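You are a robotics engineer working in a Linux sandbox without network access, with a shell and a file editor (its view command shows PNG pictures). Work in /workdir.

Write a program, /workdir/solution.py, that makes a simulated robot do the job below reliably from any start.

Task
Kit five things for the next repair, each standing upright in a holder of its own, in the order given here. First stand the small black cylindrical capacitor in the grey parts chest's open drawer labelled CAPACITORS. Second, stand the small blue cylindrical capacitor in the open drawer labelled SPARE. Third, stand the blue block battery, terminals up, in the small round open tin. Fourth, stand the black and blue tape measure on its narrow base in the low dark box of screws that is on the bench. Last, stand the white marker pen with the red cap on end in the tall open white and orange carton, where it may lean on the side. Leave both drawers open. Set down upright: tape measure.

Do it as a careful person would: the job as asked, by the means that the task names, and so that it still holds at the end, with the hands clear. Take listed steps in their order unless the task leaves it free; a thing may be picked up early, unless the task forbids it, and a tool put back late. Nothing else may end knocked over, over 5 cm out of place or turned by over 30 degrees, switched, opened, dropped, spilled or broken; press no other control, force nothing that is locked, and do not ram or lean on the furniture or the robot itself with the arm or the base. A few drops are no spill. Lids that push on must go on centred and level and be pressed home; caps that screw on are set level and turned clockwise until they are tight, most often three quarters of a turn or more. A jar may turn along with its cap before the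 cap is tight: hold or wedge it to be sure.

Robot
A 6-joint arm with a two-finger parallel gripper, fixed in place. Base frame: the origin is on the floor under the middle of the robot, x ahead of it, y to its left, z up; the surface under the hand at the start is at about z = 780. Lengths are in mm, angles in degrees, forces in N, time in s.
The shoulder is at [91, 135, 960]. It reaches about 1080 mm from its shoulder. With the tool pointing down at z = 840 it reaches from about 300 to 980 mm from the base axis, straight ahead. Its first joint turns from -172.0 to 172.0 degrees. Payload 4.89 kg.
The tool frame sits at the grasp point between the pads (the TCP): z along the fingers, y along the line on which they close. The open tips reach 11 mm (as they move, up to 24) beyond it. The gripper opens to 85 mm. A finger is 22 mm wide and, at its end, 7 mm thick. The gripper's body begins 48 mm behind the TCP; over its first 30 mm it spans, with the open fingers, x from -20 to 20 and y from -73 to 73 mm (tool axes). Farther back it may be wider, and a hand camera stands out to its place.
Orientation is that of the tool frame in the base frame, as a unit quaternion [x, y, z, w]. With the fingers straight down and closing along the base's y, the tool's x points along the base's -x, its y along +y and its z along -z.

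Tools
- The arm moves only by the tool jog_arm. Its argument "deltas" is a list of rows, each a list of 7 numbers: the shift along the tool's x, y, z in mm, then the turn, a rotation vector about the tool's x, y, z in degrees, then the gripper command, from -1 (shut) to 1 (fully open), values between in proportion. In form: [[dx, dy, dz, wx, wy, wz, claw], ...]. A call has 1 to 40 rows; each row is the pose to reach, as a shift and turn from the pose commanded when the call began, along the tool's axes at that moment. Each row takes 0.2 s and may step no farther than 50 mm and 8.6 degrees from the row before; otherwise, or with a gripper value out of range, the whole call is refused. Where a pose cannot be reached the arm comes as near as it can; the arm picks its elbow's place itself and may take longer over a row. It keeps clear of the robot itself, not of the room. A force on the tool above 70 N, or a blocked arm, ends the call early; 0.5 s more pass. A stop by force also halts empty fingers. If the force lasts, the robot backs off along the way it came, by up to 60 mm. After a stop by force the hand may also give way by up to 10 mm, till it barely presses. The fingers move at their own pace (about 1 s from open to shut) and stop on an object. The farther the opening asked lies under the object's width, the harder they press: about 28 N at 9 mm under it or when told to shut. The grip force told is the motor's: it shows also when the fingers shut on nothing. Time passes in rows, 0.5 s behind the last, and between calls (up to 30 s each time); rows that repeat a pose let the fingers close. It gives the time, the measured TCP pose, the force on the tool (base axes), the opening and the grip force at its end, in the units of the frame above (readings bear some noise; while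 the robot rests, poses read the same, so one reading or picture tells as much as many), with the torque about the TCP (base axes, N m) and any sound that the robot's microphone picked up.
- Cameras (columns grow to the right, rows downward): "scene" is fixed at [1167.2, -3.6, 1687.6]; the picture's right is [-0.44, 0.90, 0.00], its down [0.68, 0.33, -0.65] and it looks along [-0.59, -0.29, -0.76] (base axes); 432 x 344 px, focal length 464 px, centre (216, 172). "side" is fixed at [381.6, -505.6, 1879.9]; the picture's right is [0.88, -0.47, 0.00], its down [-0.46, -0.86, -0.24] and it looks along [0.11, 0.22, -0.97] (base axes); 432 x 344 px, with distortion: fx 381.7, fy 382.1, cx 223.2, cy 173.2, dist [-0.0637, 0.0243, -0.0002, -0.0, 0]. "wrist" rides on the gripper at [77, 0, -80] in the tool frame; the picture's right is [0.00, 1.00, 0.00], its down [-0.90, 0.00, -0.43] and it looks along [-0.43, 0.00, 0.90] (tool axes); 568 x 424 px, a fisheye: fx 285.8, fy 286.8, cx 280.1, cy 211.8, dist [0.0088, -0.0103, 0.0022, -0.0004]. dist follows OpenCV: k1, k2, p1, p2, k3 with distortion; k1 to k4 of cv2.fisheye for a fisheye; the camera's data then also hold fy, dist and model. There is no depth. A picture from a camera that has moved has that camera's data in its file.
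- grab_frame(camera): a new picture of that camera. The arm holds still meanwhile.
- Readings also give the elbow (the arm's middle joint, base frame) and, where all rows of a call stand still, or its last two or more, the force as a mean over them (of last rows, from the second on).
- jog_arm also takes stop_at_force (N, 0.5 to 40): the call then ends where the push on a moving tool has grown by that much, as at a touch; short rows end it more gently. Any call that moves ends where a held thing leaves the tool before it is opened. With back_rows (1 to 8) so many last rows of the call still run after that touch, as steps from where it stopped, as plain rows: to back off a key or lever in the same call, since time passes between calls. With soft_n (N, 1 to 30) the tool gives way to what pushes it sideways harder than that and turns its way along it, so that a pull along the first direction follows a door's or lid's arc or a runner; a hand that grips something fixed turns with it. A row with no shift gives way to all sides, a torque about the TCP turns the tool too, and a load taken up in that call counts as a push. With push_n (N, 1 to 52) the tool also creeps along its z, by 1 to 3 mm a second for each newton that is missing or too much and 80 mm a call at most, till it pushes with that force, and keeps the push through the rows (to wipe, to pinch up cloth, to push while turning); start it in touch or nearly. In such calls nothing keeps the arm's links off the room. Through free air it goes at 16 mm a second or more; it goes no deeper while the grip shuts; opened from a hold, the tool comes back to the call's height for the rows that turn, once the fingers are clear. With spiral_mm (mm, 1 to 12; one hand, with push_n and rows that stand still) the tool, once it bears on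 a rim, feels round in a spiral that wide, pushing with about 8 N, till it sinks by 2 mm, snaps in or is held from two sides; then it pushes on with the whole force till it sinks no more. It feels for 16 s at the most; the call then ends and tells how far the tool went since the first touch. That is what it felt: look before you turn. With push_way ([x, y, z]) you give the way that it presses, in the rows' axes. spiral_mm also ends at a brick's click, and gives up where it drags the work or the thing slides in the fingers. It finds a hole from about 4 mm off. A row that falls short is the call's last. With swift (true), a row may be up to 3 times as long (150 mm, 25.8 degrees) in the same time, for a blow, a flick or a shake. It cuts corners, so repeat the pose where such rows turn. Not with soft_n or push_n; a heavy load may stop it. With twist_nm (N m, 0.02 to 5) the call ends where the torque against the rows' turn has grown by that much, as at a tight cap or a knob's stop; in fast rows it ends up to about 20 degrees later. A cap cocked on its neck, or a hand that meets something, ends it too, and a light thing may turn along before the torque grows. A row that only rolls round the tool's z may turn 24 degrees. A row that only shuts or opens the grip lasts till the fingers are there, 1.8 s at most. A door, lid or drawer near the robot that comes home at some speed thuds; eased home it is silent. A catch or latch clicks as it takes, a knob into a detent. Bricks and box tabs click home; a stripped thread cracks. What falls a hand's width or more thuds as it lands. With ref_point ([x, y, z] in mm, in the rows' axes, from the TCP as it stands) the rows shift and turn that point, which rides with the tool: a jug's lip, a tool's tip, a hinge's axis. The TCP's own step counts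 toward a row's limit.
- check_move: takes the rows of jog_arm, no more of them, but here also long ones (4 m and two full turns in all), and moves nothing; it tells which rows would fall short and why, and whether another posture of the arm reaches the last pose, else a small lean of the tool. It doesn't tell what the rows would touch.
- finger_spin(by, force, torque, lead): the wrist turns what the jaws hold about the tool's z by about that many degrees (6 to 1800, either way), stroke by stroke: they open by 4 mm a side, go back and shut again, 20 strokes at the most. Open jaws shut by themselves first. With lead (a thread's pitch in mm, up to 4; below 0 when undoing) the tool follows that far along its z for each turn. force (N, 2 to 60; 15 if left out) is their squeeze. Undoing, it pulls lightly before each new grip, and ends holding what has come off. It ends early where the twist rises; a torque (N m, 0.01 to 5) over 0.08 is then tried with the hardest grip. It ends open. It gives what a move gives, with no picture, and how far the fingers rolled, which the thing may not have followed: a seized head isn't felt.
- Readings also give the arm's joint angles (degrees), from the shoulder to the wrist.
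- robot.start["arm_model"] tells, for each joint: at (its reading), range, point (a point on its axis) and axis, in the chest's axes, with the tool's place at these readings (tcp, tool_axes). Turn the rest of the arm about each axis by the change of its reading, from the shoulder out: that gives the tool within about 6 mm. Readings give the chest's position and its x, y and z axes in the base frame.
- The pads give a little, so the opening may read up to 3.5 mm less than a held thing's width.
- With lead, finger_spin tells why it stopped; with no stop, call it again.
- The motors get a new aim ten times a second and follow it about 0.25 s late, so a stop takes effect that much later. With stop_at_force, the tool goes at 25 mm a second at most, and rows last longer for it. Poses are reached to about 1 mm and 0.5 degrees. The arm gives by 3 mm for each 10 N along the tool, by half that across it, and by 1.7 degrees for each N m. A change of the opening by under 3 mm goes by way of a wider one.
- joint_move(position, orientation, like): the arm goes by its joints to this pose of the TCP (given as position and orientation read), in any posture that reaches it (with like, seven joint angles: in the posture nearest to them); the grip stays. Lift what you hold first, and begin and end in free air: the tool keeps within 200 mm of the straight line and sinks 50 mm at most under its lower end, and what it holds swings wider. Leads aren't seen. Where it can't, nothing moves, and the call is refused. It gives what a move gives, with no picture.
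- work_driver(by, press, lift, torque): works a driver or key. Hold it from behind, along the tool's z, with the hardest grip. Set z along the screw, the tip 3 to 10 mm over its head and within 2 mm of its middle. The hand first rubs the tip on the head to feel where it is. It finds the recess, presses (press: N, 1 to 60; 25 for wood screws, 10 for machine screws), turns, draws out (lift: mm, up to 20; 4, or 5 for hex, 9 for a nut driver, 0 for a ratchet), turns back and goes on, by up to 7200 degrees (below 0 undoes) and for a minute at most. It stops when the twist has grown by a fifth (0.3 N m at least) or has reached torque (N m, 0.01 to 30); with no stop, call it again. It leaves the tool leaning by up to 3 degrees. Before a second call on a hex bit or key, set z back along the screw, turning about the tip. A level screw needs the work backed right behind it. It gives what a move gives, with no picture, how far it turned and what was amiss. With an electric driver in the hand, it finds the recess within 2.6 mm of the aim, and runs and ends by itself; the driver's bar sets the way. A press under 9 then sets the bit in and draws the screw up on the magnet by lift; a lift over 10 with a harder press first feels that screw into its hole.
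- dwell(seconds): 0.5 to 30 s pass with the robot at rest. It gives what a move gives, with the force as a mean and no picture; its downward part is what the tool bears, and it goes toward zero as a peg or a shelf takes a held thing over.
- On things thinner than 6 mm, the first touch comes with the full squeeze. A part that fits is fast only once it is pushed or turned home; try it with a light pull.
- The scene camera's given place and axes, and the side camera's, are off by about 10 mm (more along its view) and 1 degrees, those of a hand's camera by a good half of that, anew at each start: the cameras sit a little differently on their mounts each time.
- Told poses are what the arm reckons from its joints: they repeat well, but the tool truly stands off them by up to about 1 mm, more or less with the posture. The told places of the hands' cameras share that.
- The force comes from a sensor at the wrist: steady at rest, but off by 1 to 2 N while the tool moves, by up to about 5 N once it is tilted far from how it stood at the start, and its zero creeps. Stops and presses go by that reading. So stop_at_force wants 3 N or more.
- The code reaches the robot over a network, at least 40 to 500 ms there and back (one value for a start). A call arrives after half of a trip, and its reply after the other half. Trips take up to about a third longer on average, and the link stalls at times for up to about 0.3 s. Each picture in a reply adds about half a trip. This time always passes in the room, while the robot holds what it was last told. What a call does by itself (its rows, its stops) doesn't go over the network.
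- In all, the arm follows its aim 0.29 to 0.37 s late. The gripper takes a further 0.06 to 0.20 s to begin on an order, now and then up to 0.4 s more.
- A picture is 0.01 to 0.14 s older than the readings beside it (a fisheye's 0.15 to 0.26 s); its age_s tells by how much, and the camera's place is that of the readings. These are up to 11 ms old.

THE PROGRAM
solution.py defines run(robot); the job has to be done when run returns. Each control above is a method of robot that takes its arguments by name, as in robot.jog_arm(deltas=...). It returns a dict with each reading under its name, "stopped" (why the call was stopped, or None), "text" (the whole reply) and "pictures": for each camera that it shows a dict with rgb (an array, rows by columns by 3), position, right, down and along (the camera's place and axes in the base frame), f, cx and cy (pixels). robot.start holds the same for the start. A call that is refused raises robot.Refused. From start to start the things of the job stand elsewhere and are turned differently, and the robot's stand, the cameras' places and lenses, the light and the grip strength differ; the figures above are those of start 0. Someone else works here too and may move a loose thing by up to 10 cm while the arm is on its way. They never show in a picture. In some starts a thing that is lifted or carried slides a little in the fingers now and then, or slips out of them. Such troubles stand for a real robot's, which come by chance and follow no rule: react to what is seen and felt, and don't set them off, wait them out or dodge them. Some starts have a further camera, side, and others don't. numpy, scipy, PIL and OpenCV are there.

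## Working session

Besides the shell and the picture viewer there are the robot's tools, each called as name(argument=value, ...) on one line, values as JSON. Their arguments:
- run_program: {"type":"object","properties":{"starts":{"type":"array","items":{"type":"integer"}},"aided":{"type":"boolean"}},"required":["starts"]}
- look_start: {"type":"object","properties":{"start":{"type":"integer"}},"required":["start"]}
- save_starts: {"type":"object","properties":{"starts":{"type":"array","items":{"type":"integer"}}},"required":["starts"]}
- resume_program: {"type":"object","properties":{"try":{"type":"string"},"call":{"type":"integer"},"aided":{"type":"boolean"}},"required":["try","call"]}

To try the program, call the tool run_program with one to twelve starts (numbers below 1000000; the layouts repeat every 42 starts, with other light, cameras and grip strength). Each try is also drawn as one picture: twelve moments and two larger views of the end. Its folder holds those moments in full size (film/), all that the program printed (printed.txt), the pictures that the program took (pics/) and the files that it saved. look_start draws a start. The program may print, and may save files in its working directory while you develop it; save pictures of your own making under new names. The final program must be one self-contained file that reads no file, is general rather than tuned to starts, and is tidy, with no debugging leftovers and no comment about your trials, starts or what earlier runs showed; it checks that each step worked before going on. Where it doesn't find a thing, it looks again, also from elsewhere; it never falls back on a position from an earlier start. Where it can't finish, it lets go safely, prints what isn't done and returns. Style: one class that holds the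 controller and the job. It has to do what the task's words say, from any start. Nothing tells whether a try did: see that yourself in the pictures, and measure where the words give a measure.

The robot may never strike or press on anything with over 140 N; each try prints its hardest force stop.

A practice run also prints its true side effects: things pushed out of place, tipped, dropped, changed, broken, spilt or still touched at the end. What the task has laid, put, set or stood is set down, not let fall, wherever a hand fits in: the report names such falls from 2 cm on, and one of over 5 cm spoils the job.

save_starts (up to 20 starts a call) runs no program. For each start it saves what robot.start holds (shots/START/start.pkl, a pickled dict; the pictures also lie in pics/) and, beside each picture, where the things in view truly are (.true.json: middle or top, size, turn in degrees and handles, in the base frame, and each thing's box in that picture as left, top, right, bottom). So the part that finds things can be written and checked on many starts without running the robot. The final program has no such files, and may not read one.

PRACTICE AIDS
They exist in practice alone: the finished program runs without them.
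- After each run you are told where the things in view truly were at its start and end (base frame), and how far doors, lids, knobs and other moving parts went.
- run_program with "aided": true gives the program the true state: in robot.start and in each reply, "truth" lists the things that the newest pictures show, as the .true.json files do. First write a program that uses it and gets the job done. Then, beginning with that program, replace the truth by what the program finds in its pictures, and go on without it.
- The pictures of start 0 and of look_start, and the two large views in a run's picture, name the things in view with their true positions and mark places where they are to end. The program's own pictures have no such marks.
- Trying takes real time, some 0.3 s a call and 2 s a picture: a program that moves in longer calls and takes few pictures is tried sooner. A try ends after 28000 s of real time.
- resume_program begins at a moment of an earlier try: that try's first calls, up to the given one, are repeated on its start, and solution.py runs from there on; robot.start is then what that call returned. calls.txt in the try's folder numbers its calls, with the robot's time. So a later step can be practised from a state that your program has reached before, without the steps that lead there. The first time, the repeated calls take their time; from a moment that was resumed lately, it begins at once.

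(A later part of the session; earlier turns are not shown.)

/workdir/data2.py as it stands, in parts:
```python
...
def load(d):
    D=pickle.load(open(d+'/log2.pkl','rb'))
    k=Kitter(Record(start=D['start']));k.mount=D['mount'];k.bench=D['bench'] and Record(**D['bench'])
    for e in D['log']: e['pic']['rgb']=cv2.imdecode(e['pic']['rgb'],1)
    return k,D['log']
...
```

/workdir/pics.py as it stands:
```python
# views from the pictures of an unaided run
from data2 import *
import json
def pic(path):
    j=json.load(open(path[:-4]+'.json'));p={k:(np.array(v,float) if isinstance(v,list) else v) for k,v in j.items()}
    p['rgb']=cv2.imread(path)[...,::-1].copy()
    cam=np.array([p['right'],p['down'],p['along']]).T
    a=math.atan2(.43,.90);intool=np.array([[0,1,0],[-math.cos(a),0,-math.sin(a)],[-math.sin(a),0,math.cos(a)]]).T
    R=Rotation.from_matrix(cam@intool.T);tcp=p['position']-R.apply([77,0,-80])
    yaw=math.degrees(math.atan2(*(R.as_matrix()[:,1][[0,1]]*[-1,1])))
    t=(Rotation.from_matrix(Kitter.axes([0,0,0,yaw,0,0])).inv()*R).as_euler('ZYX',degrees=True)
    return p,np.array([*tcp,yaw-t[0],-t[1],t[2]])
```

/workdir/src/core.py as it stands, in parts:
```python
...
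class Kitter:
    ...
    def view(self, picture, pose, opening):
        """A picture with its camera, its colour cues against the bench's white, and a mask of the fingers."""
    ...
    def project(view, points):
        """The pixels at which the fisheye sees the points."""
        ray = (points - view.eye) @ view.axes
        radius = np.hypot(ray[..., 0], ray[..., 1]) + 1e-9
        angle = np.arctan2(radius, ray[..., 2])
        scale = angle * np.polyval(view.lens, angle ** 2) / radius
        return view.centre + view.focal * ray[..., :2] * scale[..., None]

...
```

run_program(starts=[228,229,230,231,232,233,234,235,236])

```text
start 228: the program ran to its end; ended at 347 s after 152 calls; force stops 0; side effects: none; picture: runs/041_start228/film.png
truly, at the start (base frame, mm): capacitor middle [314.0, -445.0, 798.0], turned 49.0 degrees; capacitors drawer top [729.0, -572.0, 900.0], turned -135.0 degrees; capacitor middle [352.0, -276.0, 798.0], turned -57.0 degrees; spare drawer top [594.0, -707.0, 900.0], turned -135.0 degrees; block battery middle [446.0, -131.0, 804.0], turned 12.0 degrees; small tin middle [388.0, -411.0, 799.0], turned -19.0 degrees; tape measure middle [608.0, -36.0, 813.0], turned 35.0 degrees; box of wood screws middle [552.0, -153.0, 806.0], turned 32.0 degrees; marker pen middle [733.0, 99.0, 789.0], turned 26.0 degrees; light bulb box middle [682.0, -216.0, 839.0], turned 85.0 degrees; wooden stand middle [1846.0, 626.0, 415.0], turned -76.0 degrees
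truly, at the end (base frame, mm): capacitor middle [723.0, -566.0, 919.0], turned 51.0 degrees; capacitors drawer top [729.0, -572.0, 900.0], turned -135.0 degrees; capacitor middle [589.0, -701.0, 919.0], turned -57.0 degrees; spare drawer top [594.0, -707.0, 900.0], turned -135.0 degrees; block battery middle [387.0, -408.0, 806.0], turned 14.0 degrees; small tin middle [387.0, -409.0, 799.0], turned -20.0 degrees; tape measure middle [552.0, -153.0, 816.0], turned 32.0 degrees; box of wood screws middle [552.0, -153.0, 806.0], turned 32.0 degrees; marker pen middle [685.0, -213.0, 850.0], turned -100.0 degrees; light bulb box middle [682.0, -216.0, 839.0], turned 85.0 degrees; wooden stand middle [1846.0, 626.0, 415.0], turned -76.0 degrees
truly, parts that move: air heat knob turns from 0 (shut) to 270 (open) degrees: 0 at the start, 0 to 0 on the way, 0 at the end; air flow knob turns from 0 (shut) to 270 (open) degrees: 135 at the start, 135 to 135 on the way, 135 at the end; air switch turns from -12 (shut) to 12 (open) degrees: -12 at the start, -12 to -12 on the way, -12 at the end; alcohol spray bottle trigger turns from 0 (shut) to 20 (open) degrees: -0 at the start, -0 to -0 on the way, -0 at the end; iron heat knob turns from 0 (shut) to 270 (open) degrees: 0 at the start, 0 to 0 on the way, 0 at the end; right bench drawer slides from 0 (shut) to 300 (open) mm: 0 at the start, 0 to 0 on the way, 0 at the end; capacitors drawer slides from 0 (shut) to 105 (open) mm: 105 at the start, 104.9 to 105 on the way, 104.9 at the end; spare drawer slides from 0 (shut) to 105 (open) mm: 105 at the start, 105 to 105 on the way, 105 at the end
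Done: black capacitor in CAPACITORS.
Done: blue capacitor in SPARE.
Done: battery in tin.
Done: tape measure in screw box.
Done: marker in carton.

start 229: the program ran to its end; ended at 310 s after 146 calls; force stops 0; side effects: none; picture: runs/041_start229/film.png
truly, at the start (base frame, mm): capacitor middle [510.0, -310.0, 798.0], turned -2.0 degrees; capacitors drawer top [693.0, -537.0, 900.0], turned -135.0 degrees; capacitor middle [363.0, -170.0, 798.0], turned 132.0 degrees; spare drawer top [559.0, -672.0, 900.0], turned -135.0 degrees; block battery middle [570.0, -189.0, 804.0], turned -157.0 degrees; small tin middle [221.0, -336.0, 799.0], turned -124.0 degrees; tape measure middle [589.0, 2.0, 813.0], turned -83.0 degrees; box of wood screws middle [428.0, -238.0, 806.0], turned 84.0 degrees; marker pen middle [723.0, 29.0, 789.0], turned 77.0 degrees; light bulb box middle [646.0, -112.0, 839.0], turned -7.0 degrees; wooden stand middle [1811.0, 661.0, 415.0], turned -76.0 degrees
truly, at the end (base frame, mm): capacitor middle [687.0, -532.0, 919.0], turned -2.0 degrees; capacitors drawer top [693.0, -537.0, 900.0], turned -135.0 degrees; spare drawer top [559.0, -672.0, 900.0], turned -135.0 degrees; block battery middle [221.0, -337.0, 806.0], turned -155.0 degrees; small tin middle [221.0, -336.0, 799.0], turned -124.0 degrees; tape measure middle [429.0, -238.0, 816.0], turned -97.0 degrees; box of wood screws middle [428.0, -238.0, 806.0], turned 83.0 degrees; marker pen middle [648.0, -112.0, 850.0], turned 90.0 degrees; light bulb box middle [646.0, -112.0, 839.0], turned -7.0 degrees; wooden stand middle [1811.0, 661.0, 415.0], turned -76.0 degrees
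truly, parts that move: air heat knob turns from 0 (shut) to 270 (open) degrees: 0 at the start, 0 to 0 on the way, 0 at the end; air flow knob turns from 0 (shut) to 270 (open) degrees: 135 at the start, 135 to 135 on the way, 135 at the end; iron heat knob turns from 0 (shut) to 270 (open) degrees: 0 at the start, 0 to 0 on the way, 0 at the end; air switch turns from -12 (shut) to 12 (open) degrees: -12 at the start, -12 to -12 on the way, -12 at the end; alcohol spray bottle trigger turns from 0 (shut) to 20 (open) degrees: -0 at the start, -0 to -0 on the way, -0 at the end; right bench drawer slides from 0 (shut) to 300 (open) mm: 0 at the start, 0 to 0 on the way, 0 at the end; capacitors drawer slides from 0 (shut) to 105 (open) mm: 105 at the start, 105 to 105 on the way, 105 at the end; spare drawer slides from 0 (shut) to 105 (open) mm: 105 at the start, 105 to 105 on the way, 105 at the end
Done: black capacitor in CAPACITORS.
Done: blue capacitor in SPARE.
Done: battery in tin.
Done: tape measure in screw box.
Done: marker in carton.

start 230: the program ran to its end; ended at 364 s after 146 calls; force stops 0; side effects: none; picture: runs/041_start230/film.png
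truly, at the start (base frame, mm): capacitor middle [370.0, -320.0, 798.0], turned -36.0 degrees; capacitors drawer top [693.0, -608.0, 900.0], turned -135.0 degrees; capacitor middle [400.0, -211.0, 798.0], turned -118.0 degrees; spare drawer top [559.0, -743.0, 900.0], turned -135.0 degrees; block battery middle [439.0, -179.0, 804.0], turned -158.0 degrees; small tin middle [397.0, -428.0, 799.0], turned -166.0 degrees; tape measure middle [604.0, -85.0, 813.0], turned -3.0 degrees; box of wood screws middle [525.0, -230.0, 806.0], turned -156.0 degrees; marker pen middle [685.0, 31.0, 789.0], turned -144.0 degrees; light bulb box middle [700.0, -218.0, 839.0], turned 150.0 degrees; wooden stand middle [1811.0, 591.0, 415.0], turned -76.0 degrees; charging plug middle [616.0, -472.0, 784.0], turned 150.0 degrees
truly, at the end (base frame, mm): capacitor middle [688.0, -601.0, 919.0], turned -35.0 degrees; capacitors drawer top [693.0, -608.0, 900.0], turned -135.0 degrees; capacitor middle [551.0, -737.0, 919.0], turned -168.0 degrees; spare drawer top [559.0, -743.0, 900.0], turned -135.0 degrees; block battery middle [395.0, -427.0, 806.0], turned -156.0 degrees; small tin middle [395.0, -428.0, 799.0], turned -166.0 degrees; tape measure middle [525.0, -230.0, 816.0], turned 24.0 degrees; box of wood screws middle [525.0, -230.0, 806.0], turned -156.0 degrees; marker pen middle [702.0, -214.0, 850.0], turned 55.0 degrees; light bulb box middle [700.0, -218.0, 839.0], turned 150.0 degrees; wooden stand middle [1811.0, 591.0, 415.0], turned -76.0 degrees; charging plug middle [616.0, -472.0, 784.0], turned 150.0 degrees
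truly, parts that move: air heat knob turns from 0 (shut) to 270 (open) degrees: 0 at the start, 0 to 0 on the way, 0 at the end; air flow knob turns from 0 (shut) to 270 (open) degrees: 135 at the start, 135 to 135 on the way, 135 at the end; iron heat knob turns from 0 (shut) to 270 (open) degrees: 0 at the start, 0 to 0 on the way, 0 at the end; alcohol spray bottle trigger turns from 0 (shut) to 20 (open) degrees: -0 at the start, -0 to -0 on the way, -0 at the end; right bench drawer slides from 0 (shut) to 300 (open) mm: 0 at the start, 0 to 0 on the way, 0 at the end; capacitors drawer slides from 0 (shut) to 105 (open) mm: 105 at the start, 104.9 to 105 on the way, 104.9 at the end; spare drawer slides from 0 (shut) to 105 (open) mm: 105 at the start, 105 to 105 on the way, 105 at the end; cells drawer slides from 0 (shut) to 105 (open) mm: 0 at the start, 0 to 0 on the way, 0 at the end
Done: black capacitor in CAPACITORS.
Done: blue capacitor in SPARE.
Done: battery in tin.
Done: tape measure in screw box.
Done: marker in carton.

start 231: the program ran to its end; ended at 357 s after 153 calls; force stops 0; side effects: none; picture: runs/041_start231/film.png
truly, at the start (base frame, mm): capacitor middle [264.0, -345.0, 798.0], turned 69.0 degrees; capacitors drawer top [729.0, -573.0, 900.0], turned -135.0 degrees; capacitor middle [388.0, -431.0, 798.0], turned -140.0 degrees; spare drawer top [594.0, -707.0, 900.0], turned -135.0 degrees; block battery middle [540.0, -88.0, 804.0], turned 129.0 degrees; small tin middle [302.0, -391.0, 799.0], turned -17.0 degrees; tape measure middle [682.0, 58.0, 813.0], turned -124.0 degrees; box of wood screws middle [482.0, -302.0, 806.0], turned 140.0 degrees; marker pen middle [711.0, -40.0, 789.0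], turned 26.0 degrees; light bulb box middle [612.0, -157.0, 839.0], turned -22.0 degrees; wooden stand middle [1846.0, 626.0, 415.0], turned -76.0 degrees; paint brush middle [457.0, -592.0, 787.0], turned -47.0 degrees
truly, at the end (base frame, mm): capacitor middle [724.0, -567.0, 919.0], turned 69.0 degrees; capacitors drawer top [729.0, -573.0, 900.0], turned -135.0 degrees; capacitor middle [587.0, -702.0, 919.0], turned -140.0 degrees; spare drawer top [594.0, -707.0, 900.0], turned -135.0 degrees; block battery middle [302.0, -392.0, 806.0], turned 125.0 degrees; small tin middle [302.0, -391.0, 799.0], turned -17.0 degrees; tape measure middle [481.0, -302.0, 816.0], turned -40.0 degrees; box of wood screws middle [481.0, -302.0, 806.0], turned 140.0 degrees; marker pen middle [612.0, -157.0, 850.0], turned 75.0 degrees; light bulb box middle [612.0, -157.0, 839.0], turned -22.0 degrees; wooden stand middle [1846.0, 626.0, 415.0], turned -76.0 degrees; paint brush middle [457.0, -592.0, 787.0], turned -47.0 degrees
truly, parts that move: air heat knob turns from 0 (shut) to 270 (open) degrees: 0 at the start, 0 to 0 on the way, 0 at the end; air flow knob turns from 0 (shut) to 270 (open) degrees: 135 at the start, 135 to 135 on the way, 135 at the end; iron heat knob turns from 0 (shut) to 270 (open) degrees: 0 at the start, 0 to 0 on the way, 0 at the end; air switch turns from -12 (shut) to 12 (open) degrees: -12 at the start, -12 to -12 on the way, -12 at the end; alcohol spray bottle trigger turns from 0 (shut) to 20 (open) degrees: -0 at the start, -0 to -0 on the way, -0 at the end; right bench drawer slides from 0 (shut) to 300 (open) mm: 0 at the start, 0 to 0 on the way, 0 at the end; capacitors drawer slides from 0 (shut) to 105 (open) mm: 105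 at the start, 104.9 to 105 on the way, 104.9 at the end; spare drawer slides from 0 (shut) to 105 (open) mm: 105 at the start, 105 to 105 on the way, 105 at the end
Done: black capacitor in CAPACITORS.
Done: blue capacitor in SPARE.
Done: battery in tin.
Done: tape measure in screw box.
Done: marker in carton.

start 232: the program ran to its end; ended at 462 s after 197 calls; force stops 0; side effects: none; picture: runs/041_start232/film.png
truly, at the start (base frame, mm): capacitor middle [438.0, -149.0, 798.0], turned -35.0 degrees; capacitors drawer top [729.0, -573.0, 900.0], turned -135.0 degrees; capacitor middle [401.0, -371.0, 798.0], turned -162.0 degrees; spare drawer top [594.0, -707.0, 900.0], turned -135.0 degrees; block battery middle [594.0, -358.0, 804.0], turned 125.0 degrees; small tin middle [482.0, -474.0, 799.0], turned 36.0 degrees; tape measure middle [687.0, -239.0, 813.0], turned 10.0 degrees; box of wood screws middle [472.0, -281.0, 806.0], turned -107.0 degrees; marker pen middle [747.0, 50.0, 789.0], turned -27.0 degrees; light bulb box middle [849.0, -56.0, 839.0], turned -7.0 degrees; wooden stand middle [1846.0, 626.0, 415.0], turned -76.0 degrees
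truly, at the end (base frame, mm): capacitor middle [722.0, -567.0, 919.0], turned -35.0 degrees; capacitors drawer top [729.0, -573.0, 900.0], turned -135.0 degrees; capacitor middle [587.0, -702.0, 919.0], turned -159.0 degrees; spare drawer top [594.0, -707.0, 900.0], turned -135.0 degrees; block battery middle [483.0, -473.0, 806.0], turned 124.0 degrees; small tin middle [483.0, -473.0, 799.0], turned 36.0 degrees; tape measure middle [469.0, -280.0, 816.0], turned 75.0 degrees; box of wood screws middle [471.0, -280.0, 806.0], turned -107.0 degrees; marker pen middle [847.0, -55.0, 850.0], turned 80.0 degrees; light bulb box middle [849.0, -56.0, 839.0], turned -7.0 degrees; wooden stand middle [1846.0, 626.0, 415.0], turned -76.0 degrees
truly, parts that move: air heat knob turns from 0 (shut) to 270 (open) degrees: 0 at the start, 0 to 0 on the way, 0 at the end; air flow knob turns from 0 (shut) to 270 (open) degrees: 135 at the start, 135 to 135 on the way, 135 at the end; iron heat knob turns from 0 (shut) to 270 (open) degrees: 0 at the start, 0 to 0 on the way, 0 at the end; iron switch turns from -12 (shut) to 12 (open) degrees: -12 at the start, -12 to -12 on the way, -12 at the end; alcohol spray bottle trigger turns from 0 (shut) to 20 (open) degrees: -0 at the start, -0 to -0 on the way, -0 at the end; right bench drawer slides from 0 (shut) to 300 (open) mm: 0 at the start, 0 to 0 on the way, 0 at the end; capacitors drawer slides from 0 (shut) to 105 (open) mm: 105 at the start, 104.9 to 105 on the way, 104.9 at the end; spare drawer slides from 0 (shut) to 105 (open) mm: 105 at the start, 105 to 105 on the way, 105 at the end
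Done: black capacitor in CAPACITORS.
Trying again: the blue capacitor slipped out of the fingers.
Done: blue capacitor in SPARE.
Done: battery in tin.
Done: tape measure in screw box.
Done: marker in carton.

start 233: the program ran to its end; ended at 532 s after 236 calls; force stops 0; side effects: none; picture: runs/041_start233/film.png
truly, at the start (base frame, mm): capacitor middle [279.0, -397.0, 798.0], turned -137.0 degrees; capacitors drawer top [693.0, -608.0, 900.0], turned -135.0 degrees; capacitor middle [187.0, -392.0, 798.0], turned -139.0 degrees; spare drawer top [559.0, -743.0, 900.0], turned -135.0 degrees; block battery middle [470.0, -155.0, 804.0], turned -36.0 degrees; small tin middle [246.0, -346.0, 799.0], turned 95.0 degrees; tape measure middle [416.0, -376.0, 813.0], turned 152.0 degrees; box of wood screws middle [502.0, -426.0, 806.0], turned 54.0 degrees; marker pen middle [563.0, -71.0, 789.0], turned -37.0 degrees; light bulb box middle [741.0, -167.0, 839.0], turned 88.0 degrees; wooden stand middle [1811.0, 591.0, 415.0], turned -76.0 degrees
truly, at the end (base frame, mm): capacitor middle [687.0, -602.0, 919.0], turned -148.0 degrees; capacitors drawer top [693.0, -608.0, 900.0], turned -135.0 degrees; capacitor middle [553.0, -737.0, 919.0], turned 136.0 degrees; spare drawer top [559.0, -743.0, 900.0], turned -135.0 degrees; block battery middle [246.0, -346.0, 806.0], turned -36.0 degrees; small tin middle [246.0, -346.0, 799.0], turned 95.0 degrees; tape measure middle [503.0, -427.0, 816.0], turned -127.0 degrees; box of wood screws middle [502.0, -426.0, 806.0], turned 53.0 degrees; marker pen middle [741.0, -167.0, 850.0], turned 84.0 degrees; light bulb box middle [741.0, -167.0, 839.0], turned 88.0 degrees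; wooden stand middle [1811.0, 591.0, 415.0], turned -76.0 degrees
truly, parts that move: air flow knob turns from 0 (shut) to 270 (open) degrees: 135 at the start, 135 to 135 on the way, 135 at the end; iron heat knob turns from 0 (shut) to 270 (open) degrees: 0 at the start, 0 to 0 on the way, 0 at the end; air heat knob turns from 0 (shut) to 270 (open) degrees: 0 at the start, 0 to 0 on the way, 0 at the end; alcohol spray bottle trigger turns from 0 (shut) to 20 (open) degrees: -0 at the start, -0 to -0 on the way, -0 at the end; right bench drawer slides from 0 (shut) to 300 (open) mm: 0 at the start, 0 to 0 on the way, 0 at the end; capacitors drawer slides from 0 (shut) to 105 (open) mm: 105 at the start, 105 to 105 on the way, 105 at the end; spare drawer slides from 0 (shut) to 105 (open) mm: 105 at the start, 104.9 to 105 on the way, 104.9 at the end; cells drawer slides from 0 (shut) to 105 (open) mm: 0 at the start, 0 to 0 on the way, 0 at the end
Done: black capacitor in CAPACITORS.
Trying again: the blue capacitor slipped out of the fingers.
Done: blue capacitor in SPARE.
Done: battery in tin.
Done: tape measure in screw box.
Done: marker in carton.

start 234: the program ran to its end; ended at 425 s after 189 calls; force stops 0; side effects: none; picture: runs/041_start234/film.png
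truly, at the start (base frame, mm): capacitor middle [328.0, -257.0, 798.0], turned -108.0 degrees; capacitors drawer top [729.0, -572.0, 900.0], turned -135.0 degrees; capacitor middle [274.0, -295.0, 798.0], turned -86.0 degrees; spare drawer top [594.0, -707.0, 900.0], turned -135.0 degrees; block battery middle [458.0, -386.0, 804.0], turned 171.0 degrees; small tin middle [252.0, -348.0, 799.0], turned -41.0 degrees; tape measure middle [543.0, -107.0, 813.0], turned -86.0 degrees; box of wood screws middle [682.0, -153.0, 806.0], turned 141.0 degrees; marker pen middle [786.0, -20.0, 789.0], turned -158.0 degrees; light bulb box middle [630.0, -240.0, 839.0], turned 165.0 degrees; wooden stand middle [1846.0, 626.0, 415.0], turned -76.0 degrees
truly, at the end (base frame, mm): capacitor middle [723.0, -568.0, 919.0], turned -107.0 degrees; capacitors drawer top [729.0, -572.0, 900.0], turned -135.0 degrees; capacitor middle [588.0, -702.0, 919.0], turned -58.0 degrees; spare drawer top [594.0, -707.0, 900.0], turned -135.0 degrees; block battery middle [252.0, -349.0, 806.0], turned 174.0 degrees; small tin middle [252.0, -349.0, 799.0], turned -42.0 degrees; tape measure middle [680.0, -153.0, 816.0], turned -39.0 degrees; box of wood screws middle [681.0, -153.0, 806.0], turned 141.0 degrees; marker pen middle [631.0, -242.0, 850.0], turned 172.0 degrees; light bulb box middle [630.0, -240.0, 839.0], turned 165.0 degrees; wooden stand middle [1846.0, 626.0, 415.0], turned -76.0 degrees
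truly, parts that move: air heat knob turns from 0 (shut) to 270 (open) degrees: 0 at the start, 0 to 0 on the way, 0 at the end; air flow knob turns from 0 (shut) to 270 (open) degrees: 135 at the start, 135 to 135 on the way, 135 at the end; iron heat knob turns from 0 (shut) to 270 (open) degrees: 0 at the start, 0 to 0 on the way, 0 at the end; air switch turns from -12 (shut) to 12 (open) degrees: -12 at the start, -12 to -12 on the way, -12 at the end; alcohol spray bottle trigger turns from 0 (shut) to 20 (open) degrees: -0 at the start, -0 to -0 on the way, -0 at the end; right bench drawer slides from 0 (shut) to 300 (open) mm: 0 at the start, 0 to 0 on the way, 0 at the end; capacitors drawer slides from 0 (shut) to 105 (open) mm: 105 at the start, 104.9 to 105 on the way, 104.9 at the end; spare drawer slides from 0 (shut) to 105 (open) mm: 105 at the start, 105 to 105 on the way, 105 at the end
Done: black capacitor in CAPACITORS.
Done: blue capacitor in SPARE.
Done: battery in tin.
Done: tape measure in screw box.
Trying again: the marker slipped out of the fingers.
Done: marker in carton.

start 235: the program ran to its end; ended at 338 s after 147 calls; force stops 0; side effects: none; picture: runs/041_start235/film.png
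truly, at the start (base frame, mm): capacitor middle [361.0, -204.0, 798.0], turned 158.0 degrees; capacitors drawer top [693.0, -537.0, 900.0], turned -135.0 degrees; capacitor middle [424.0, -119.0, 798.0], turned -90.0 degrees; spare drawer top [559.0, -672.0, 900.0], turned -135.0 degrees; block battery middle [580.0, -7.0, 804.0], turned -94.0 degrees; small tin middle [374.0, -329.0, 799.0], turned 148.0 degrees; tape measure middle [500.0, -22.0, 813.0], turned 133.0 degrees; box of wood screws middle [467.0, -206.0, 806.0], turned 51.0 degrees; marker pen middle [659.0, 133.0, 789.0], turned -126.0 degrees; light bulb box middle [574.0, -257.0, 839.0], turned -68.0 degrees; wooden stand middle [1811.0, 661.0, 415.0], turned -76.0 degrees; capacitors drawer middle [704.0, -548.0, 913.0], slid to 105.0 (shut 0.0, open 105.0); paint brush middle [402.0, -536.0, 787.0], turned -47.0 degrees; mobile phone middle [576.0, -470.0, 784.0], turned 150.0 degrees; charging plug middle [616.0, -401.0, 784.0], turned 150.0 degrees; spare drawer middle [569.0, -683.0, 913.0], slid to 105.0 (shut 0.0, open 105.0)
truly, at the end (base frame, mm): capacitor middle [688.0, -532.0, 919.0], turned 159.0 degrees; capacitors drawer top [693.0, -537.0, 900.0], turned -135.0 degrees; capacitor middle [553.0, -667.0, 919.0], turned -89.0 degrees; spare drawer top [559.0, -672.0, 900.0], turned -135.0 degrees; block battery middle [373.0, -329.0, 806.0], turned -96.0 degrees; small tin middle [373.0, -328.0, 799.0], turned 148.0 degrees; tape measure middle [466.0, -204.0, 816.0], turned 50.0 degrees; box of wood screws middle [467.0, -205.0, 806.0], turned 51.0 degrees; marker pen middle [571.0, -259.0, 850.0], turned -154.0 degrees; light bulb box middle [574.0, -257.0, 839.0], turned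 -68.0 degrees; wooden stand middle [1811.0, 661.0, 415.0], turned -76.0 degrees; capacitors drawer middle [704.0, -548.0, 913.0], slid to 104.9 (shut 0.0, open 105.0); paint brush middle [402.0, -536.0, 787.0], turned -47.0 degrees; mobile phone middle [576.0, -470.0, 784.0], turned 150.0 degrees; charging plug middle [616.0, -401.0, 784.0], turned 150.0 degrees; spare drawer middle [569.0, -683.0, 913.0], slid to 105.0 (shut 0.0, open 105.0)
truly, parts that move: capacitors drawer slides from 0 (shut) to 105 (open) mm: 105 at the start, 104.9 to 105 on the way, 104.9 at the end; spare drawer slides from 0 (shut) to 105 (open) mm: 105 at the start, 105 to 105 on the way, 105 at the end; air heat knob turns from 0 (shut) to 270 (open) degrees: 0 at the start, 0 to 0 on the way, 0 at the end; air flow knob turns from 0 (shut) to 270 (open) degrees: 135 at the start, 135 to 135 on the way, 135 at the end; iron heat knob turns from 0 (shut) to 270 (open) degrees: 0 at the start, 0 to 0 on the way, 0 at the end; air switch turns from -12 (shut) to 12 (open) degrees: -12 at the start, -12 to -12 on the way, -12 at the end; alcohol spray bottle trigger turns from 0 (shut) to 20 (open) degrees: -0 at the start, -0 to -0 on the way, -0 at the end; right bench drawer slides from 0 (shut) to 300 (open) mm: 0 at the start, 0 to 0 on the way, 0 at the end
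Done: black capacitor in CAPACITORS.
Done: blue capacitor in SPARE.
Done: battery in tin.
Done: tape measure in screw box.
Done: marker in carton.

start 236: the program ran to its end; ended at 396 s after 171 calls; force stops 0; side effects: none; picture: runs/041_start236/film.png
truly, at the start (base frame, mm): capacitor middle [608.0, -314.0, 798.0], turned -108.0 degrees; capacitors drawer top [729.0, -643.0, 900.0], turned -135.0 degrees; capacitor middle [511.0, -355.0, 798.0], turned 52.0 degrees; spare drawer top [594.0, -778.0, 900.0], turned -135.0 degrees; block battery middle [562.0, -139.0, 804.0], turned 170.0 degrees; small tin middle [360.0, -575.0, 799.0], turned -33.0 degrees; tape measure middle [650.0, -254.0, 813.0], turned 18.0 degrees; box of wood screws middle [425.0, -305.0, 806.0], turned 137.0 degrees; marker pen middle [815.0, 17.0, 789.0], turned -166.0 degrees; light bulb box middle [633.0, -108.0, 839.0], turned 179.0 degrees; wooden stand middle [1846.0, 555.0, 415.0], turned -76.0 degrees
truly, at the end (base frame, mm): capacitor middle [724.0, -636.0, 919.0], turned -167.0 degrees; capacitors drawer top [729.0, -643.0, 900.0], turned -135.0 degrees; capacitor middle [590.0, -772.0, 919.0], turned -178.0 degrees; spare drawer top [594.0, -778.0, 900.0], turned -135.0 degrees; block battery middle [360.0, -574.0, 806.0], turned 175.0 degrees; small tin middle [360.0, -574.0, 799.0], turned -32.0 degrees; tape measure middle [426.0, -301.0, 816.0], turned -42.0 degrees; box of wood screws middle [426.0, -304.0, 806.0], turned 137.0 degrees; marker pen middle [635.0, -109.0, 850.0], turned -85.0 degrees; light bulb box middle [633.0, -108.0, 839.0], turned 179.0 degrees; wooden stand middle [1846.0, 555.0, 415.0], turned -76.0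 degrees
truly, parts that move: air heat knob turns from 0 (shut) to 270 (open) degrees: 0 at the start, 0 to 0 on the way, 0 at the end; air flow knob turns from 0 (shut) to 270 (open) degrees: 135 at the start, 135 to 135 on the way, 135 at the end; iron heat knob turns from 0 (shut) to 270 (open) degrees: 0 at the start, 0 to 0 on the way, 0 at the end; air switch turns from -12 (shut) to 12 (open) degrees: -12 at the start, -12 to -12 on the way, -12 at the end; alcohol spray bottle trigger turns from 0 (shut) to 20 (open) degrees: -0 at the start, -0 to -0 on the way, -0 at the end; right bench drawer slides from 0 (shut) to 300 (open) mm: 0 at the start, 0 to 0 on the way, 0 at the end; capacitors drawer slides from 0 (shut) to 105 (open) mm: 105 at the start, 104.9 to 105 on the way, 104.9 at the end; spare drawer slides from 0 (shut) to 105 (open) mm: 105 at the start, 105 to 105 on the way, 105 at the end
Done: black capacitor in CAPACITORS.
Done: blue capacitor in SPARE.
Done: battery in tin.
Done: tape measure in screw box.
Done: marker in carton.
```

```bash
cd /workdir && python3 - <<'E'
from pics import *
d='runs/041_start229'
k,_=load('runs/038_start197');k.mount[:]=0
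ims=[]
for f in sorted(glob.glob(d+'/pics/*_wrist.png')):
    p,pose=pic(f);v=k.view(p,pose,85);P=np.array([553,-667,919.])
    px=k.project(v,P[None])[0];dist=np.linalg.norm(P-v.eye)
    if dist<480 and 30<px[0]<540 and 30<px[1]<395 and int(f.split('/')[-1][:3])>45:
        r=int(286*70/dist);c=cv2.getRectSubPix(cv2.imread(f),(2*r,2*r),tuple(map(float,px)))
        c=cv2.resize(c,(260,260),interpolation=cv2.INTER_CUBIC);cv2.putText(c,f.split('/')[-1][:3],(4,16),0,.5,(0,255,255),1);ims.append(c)
print(len(ims));cv2.imwrite('v/a.png',np.hstack(ims[:2]+ims[-3:]))
E
```

```text
2
```

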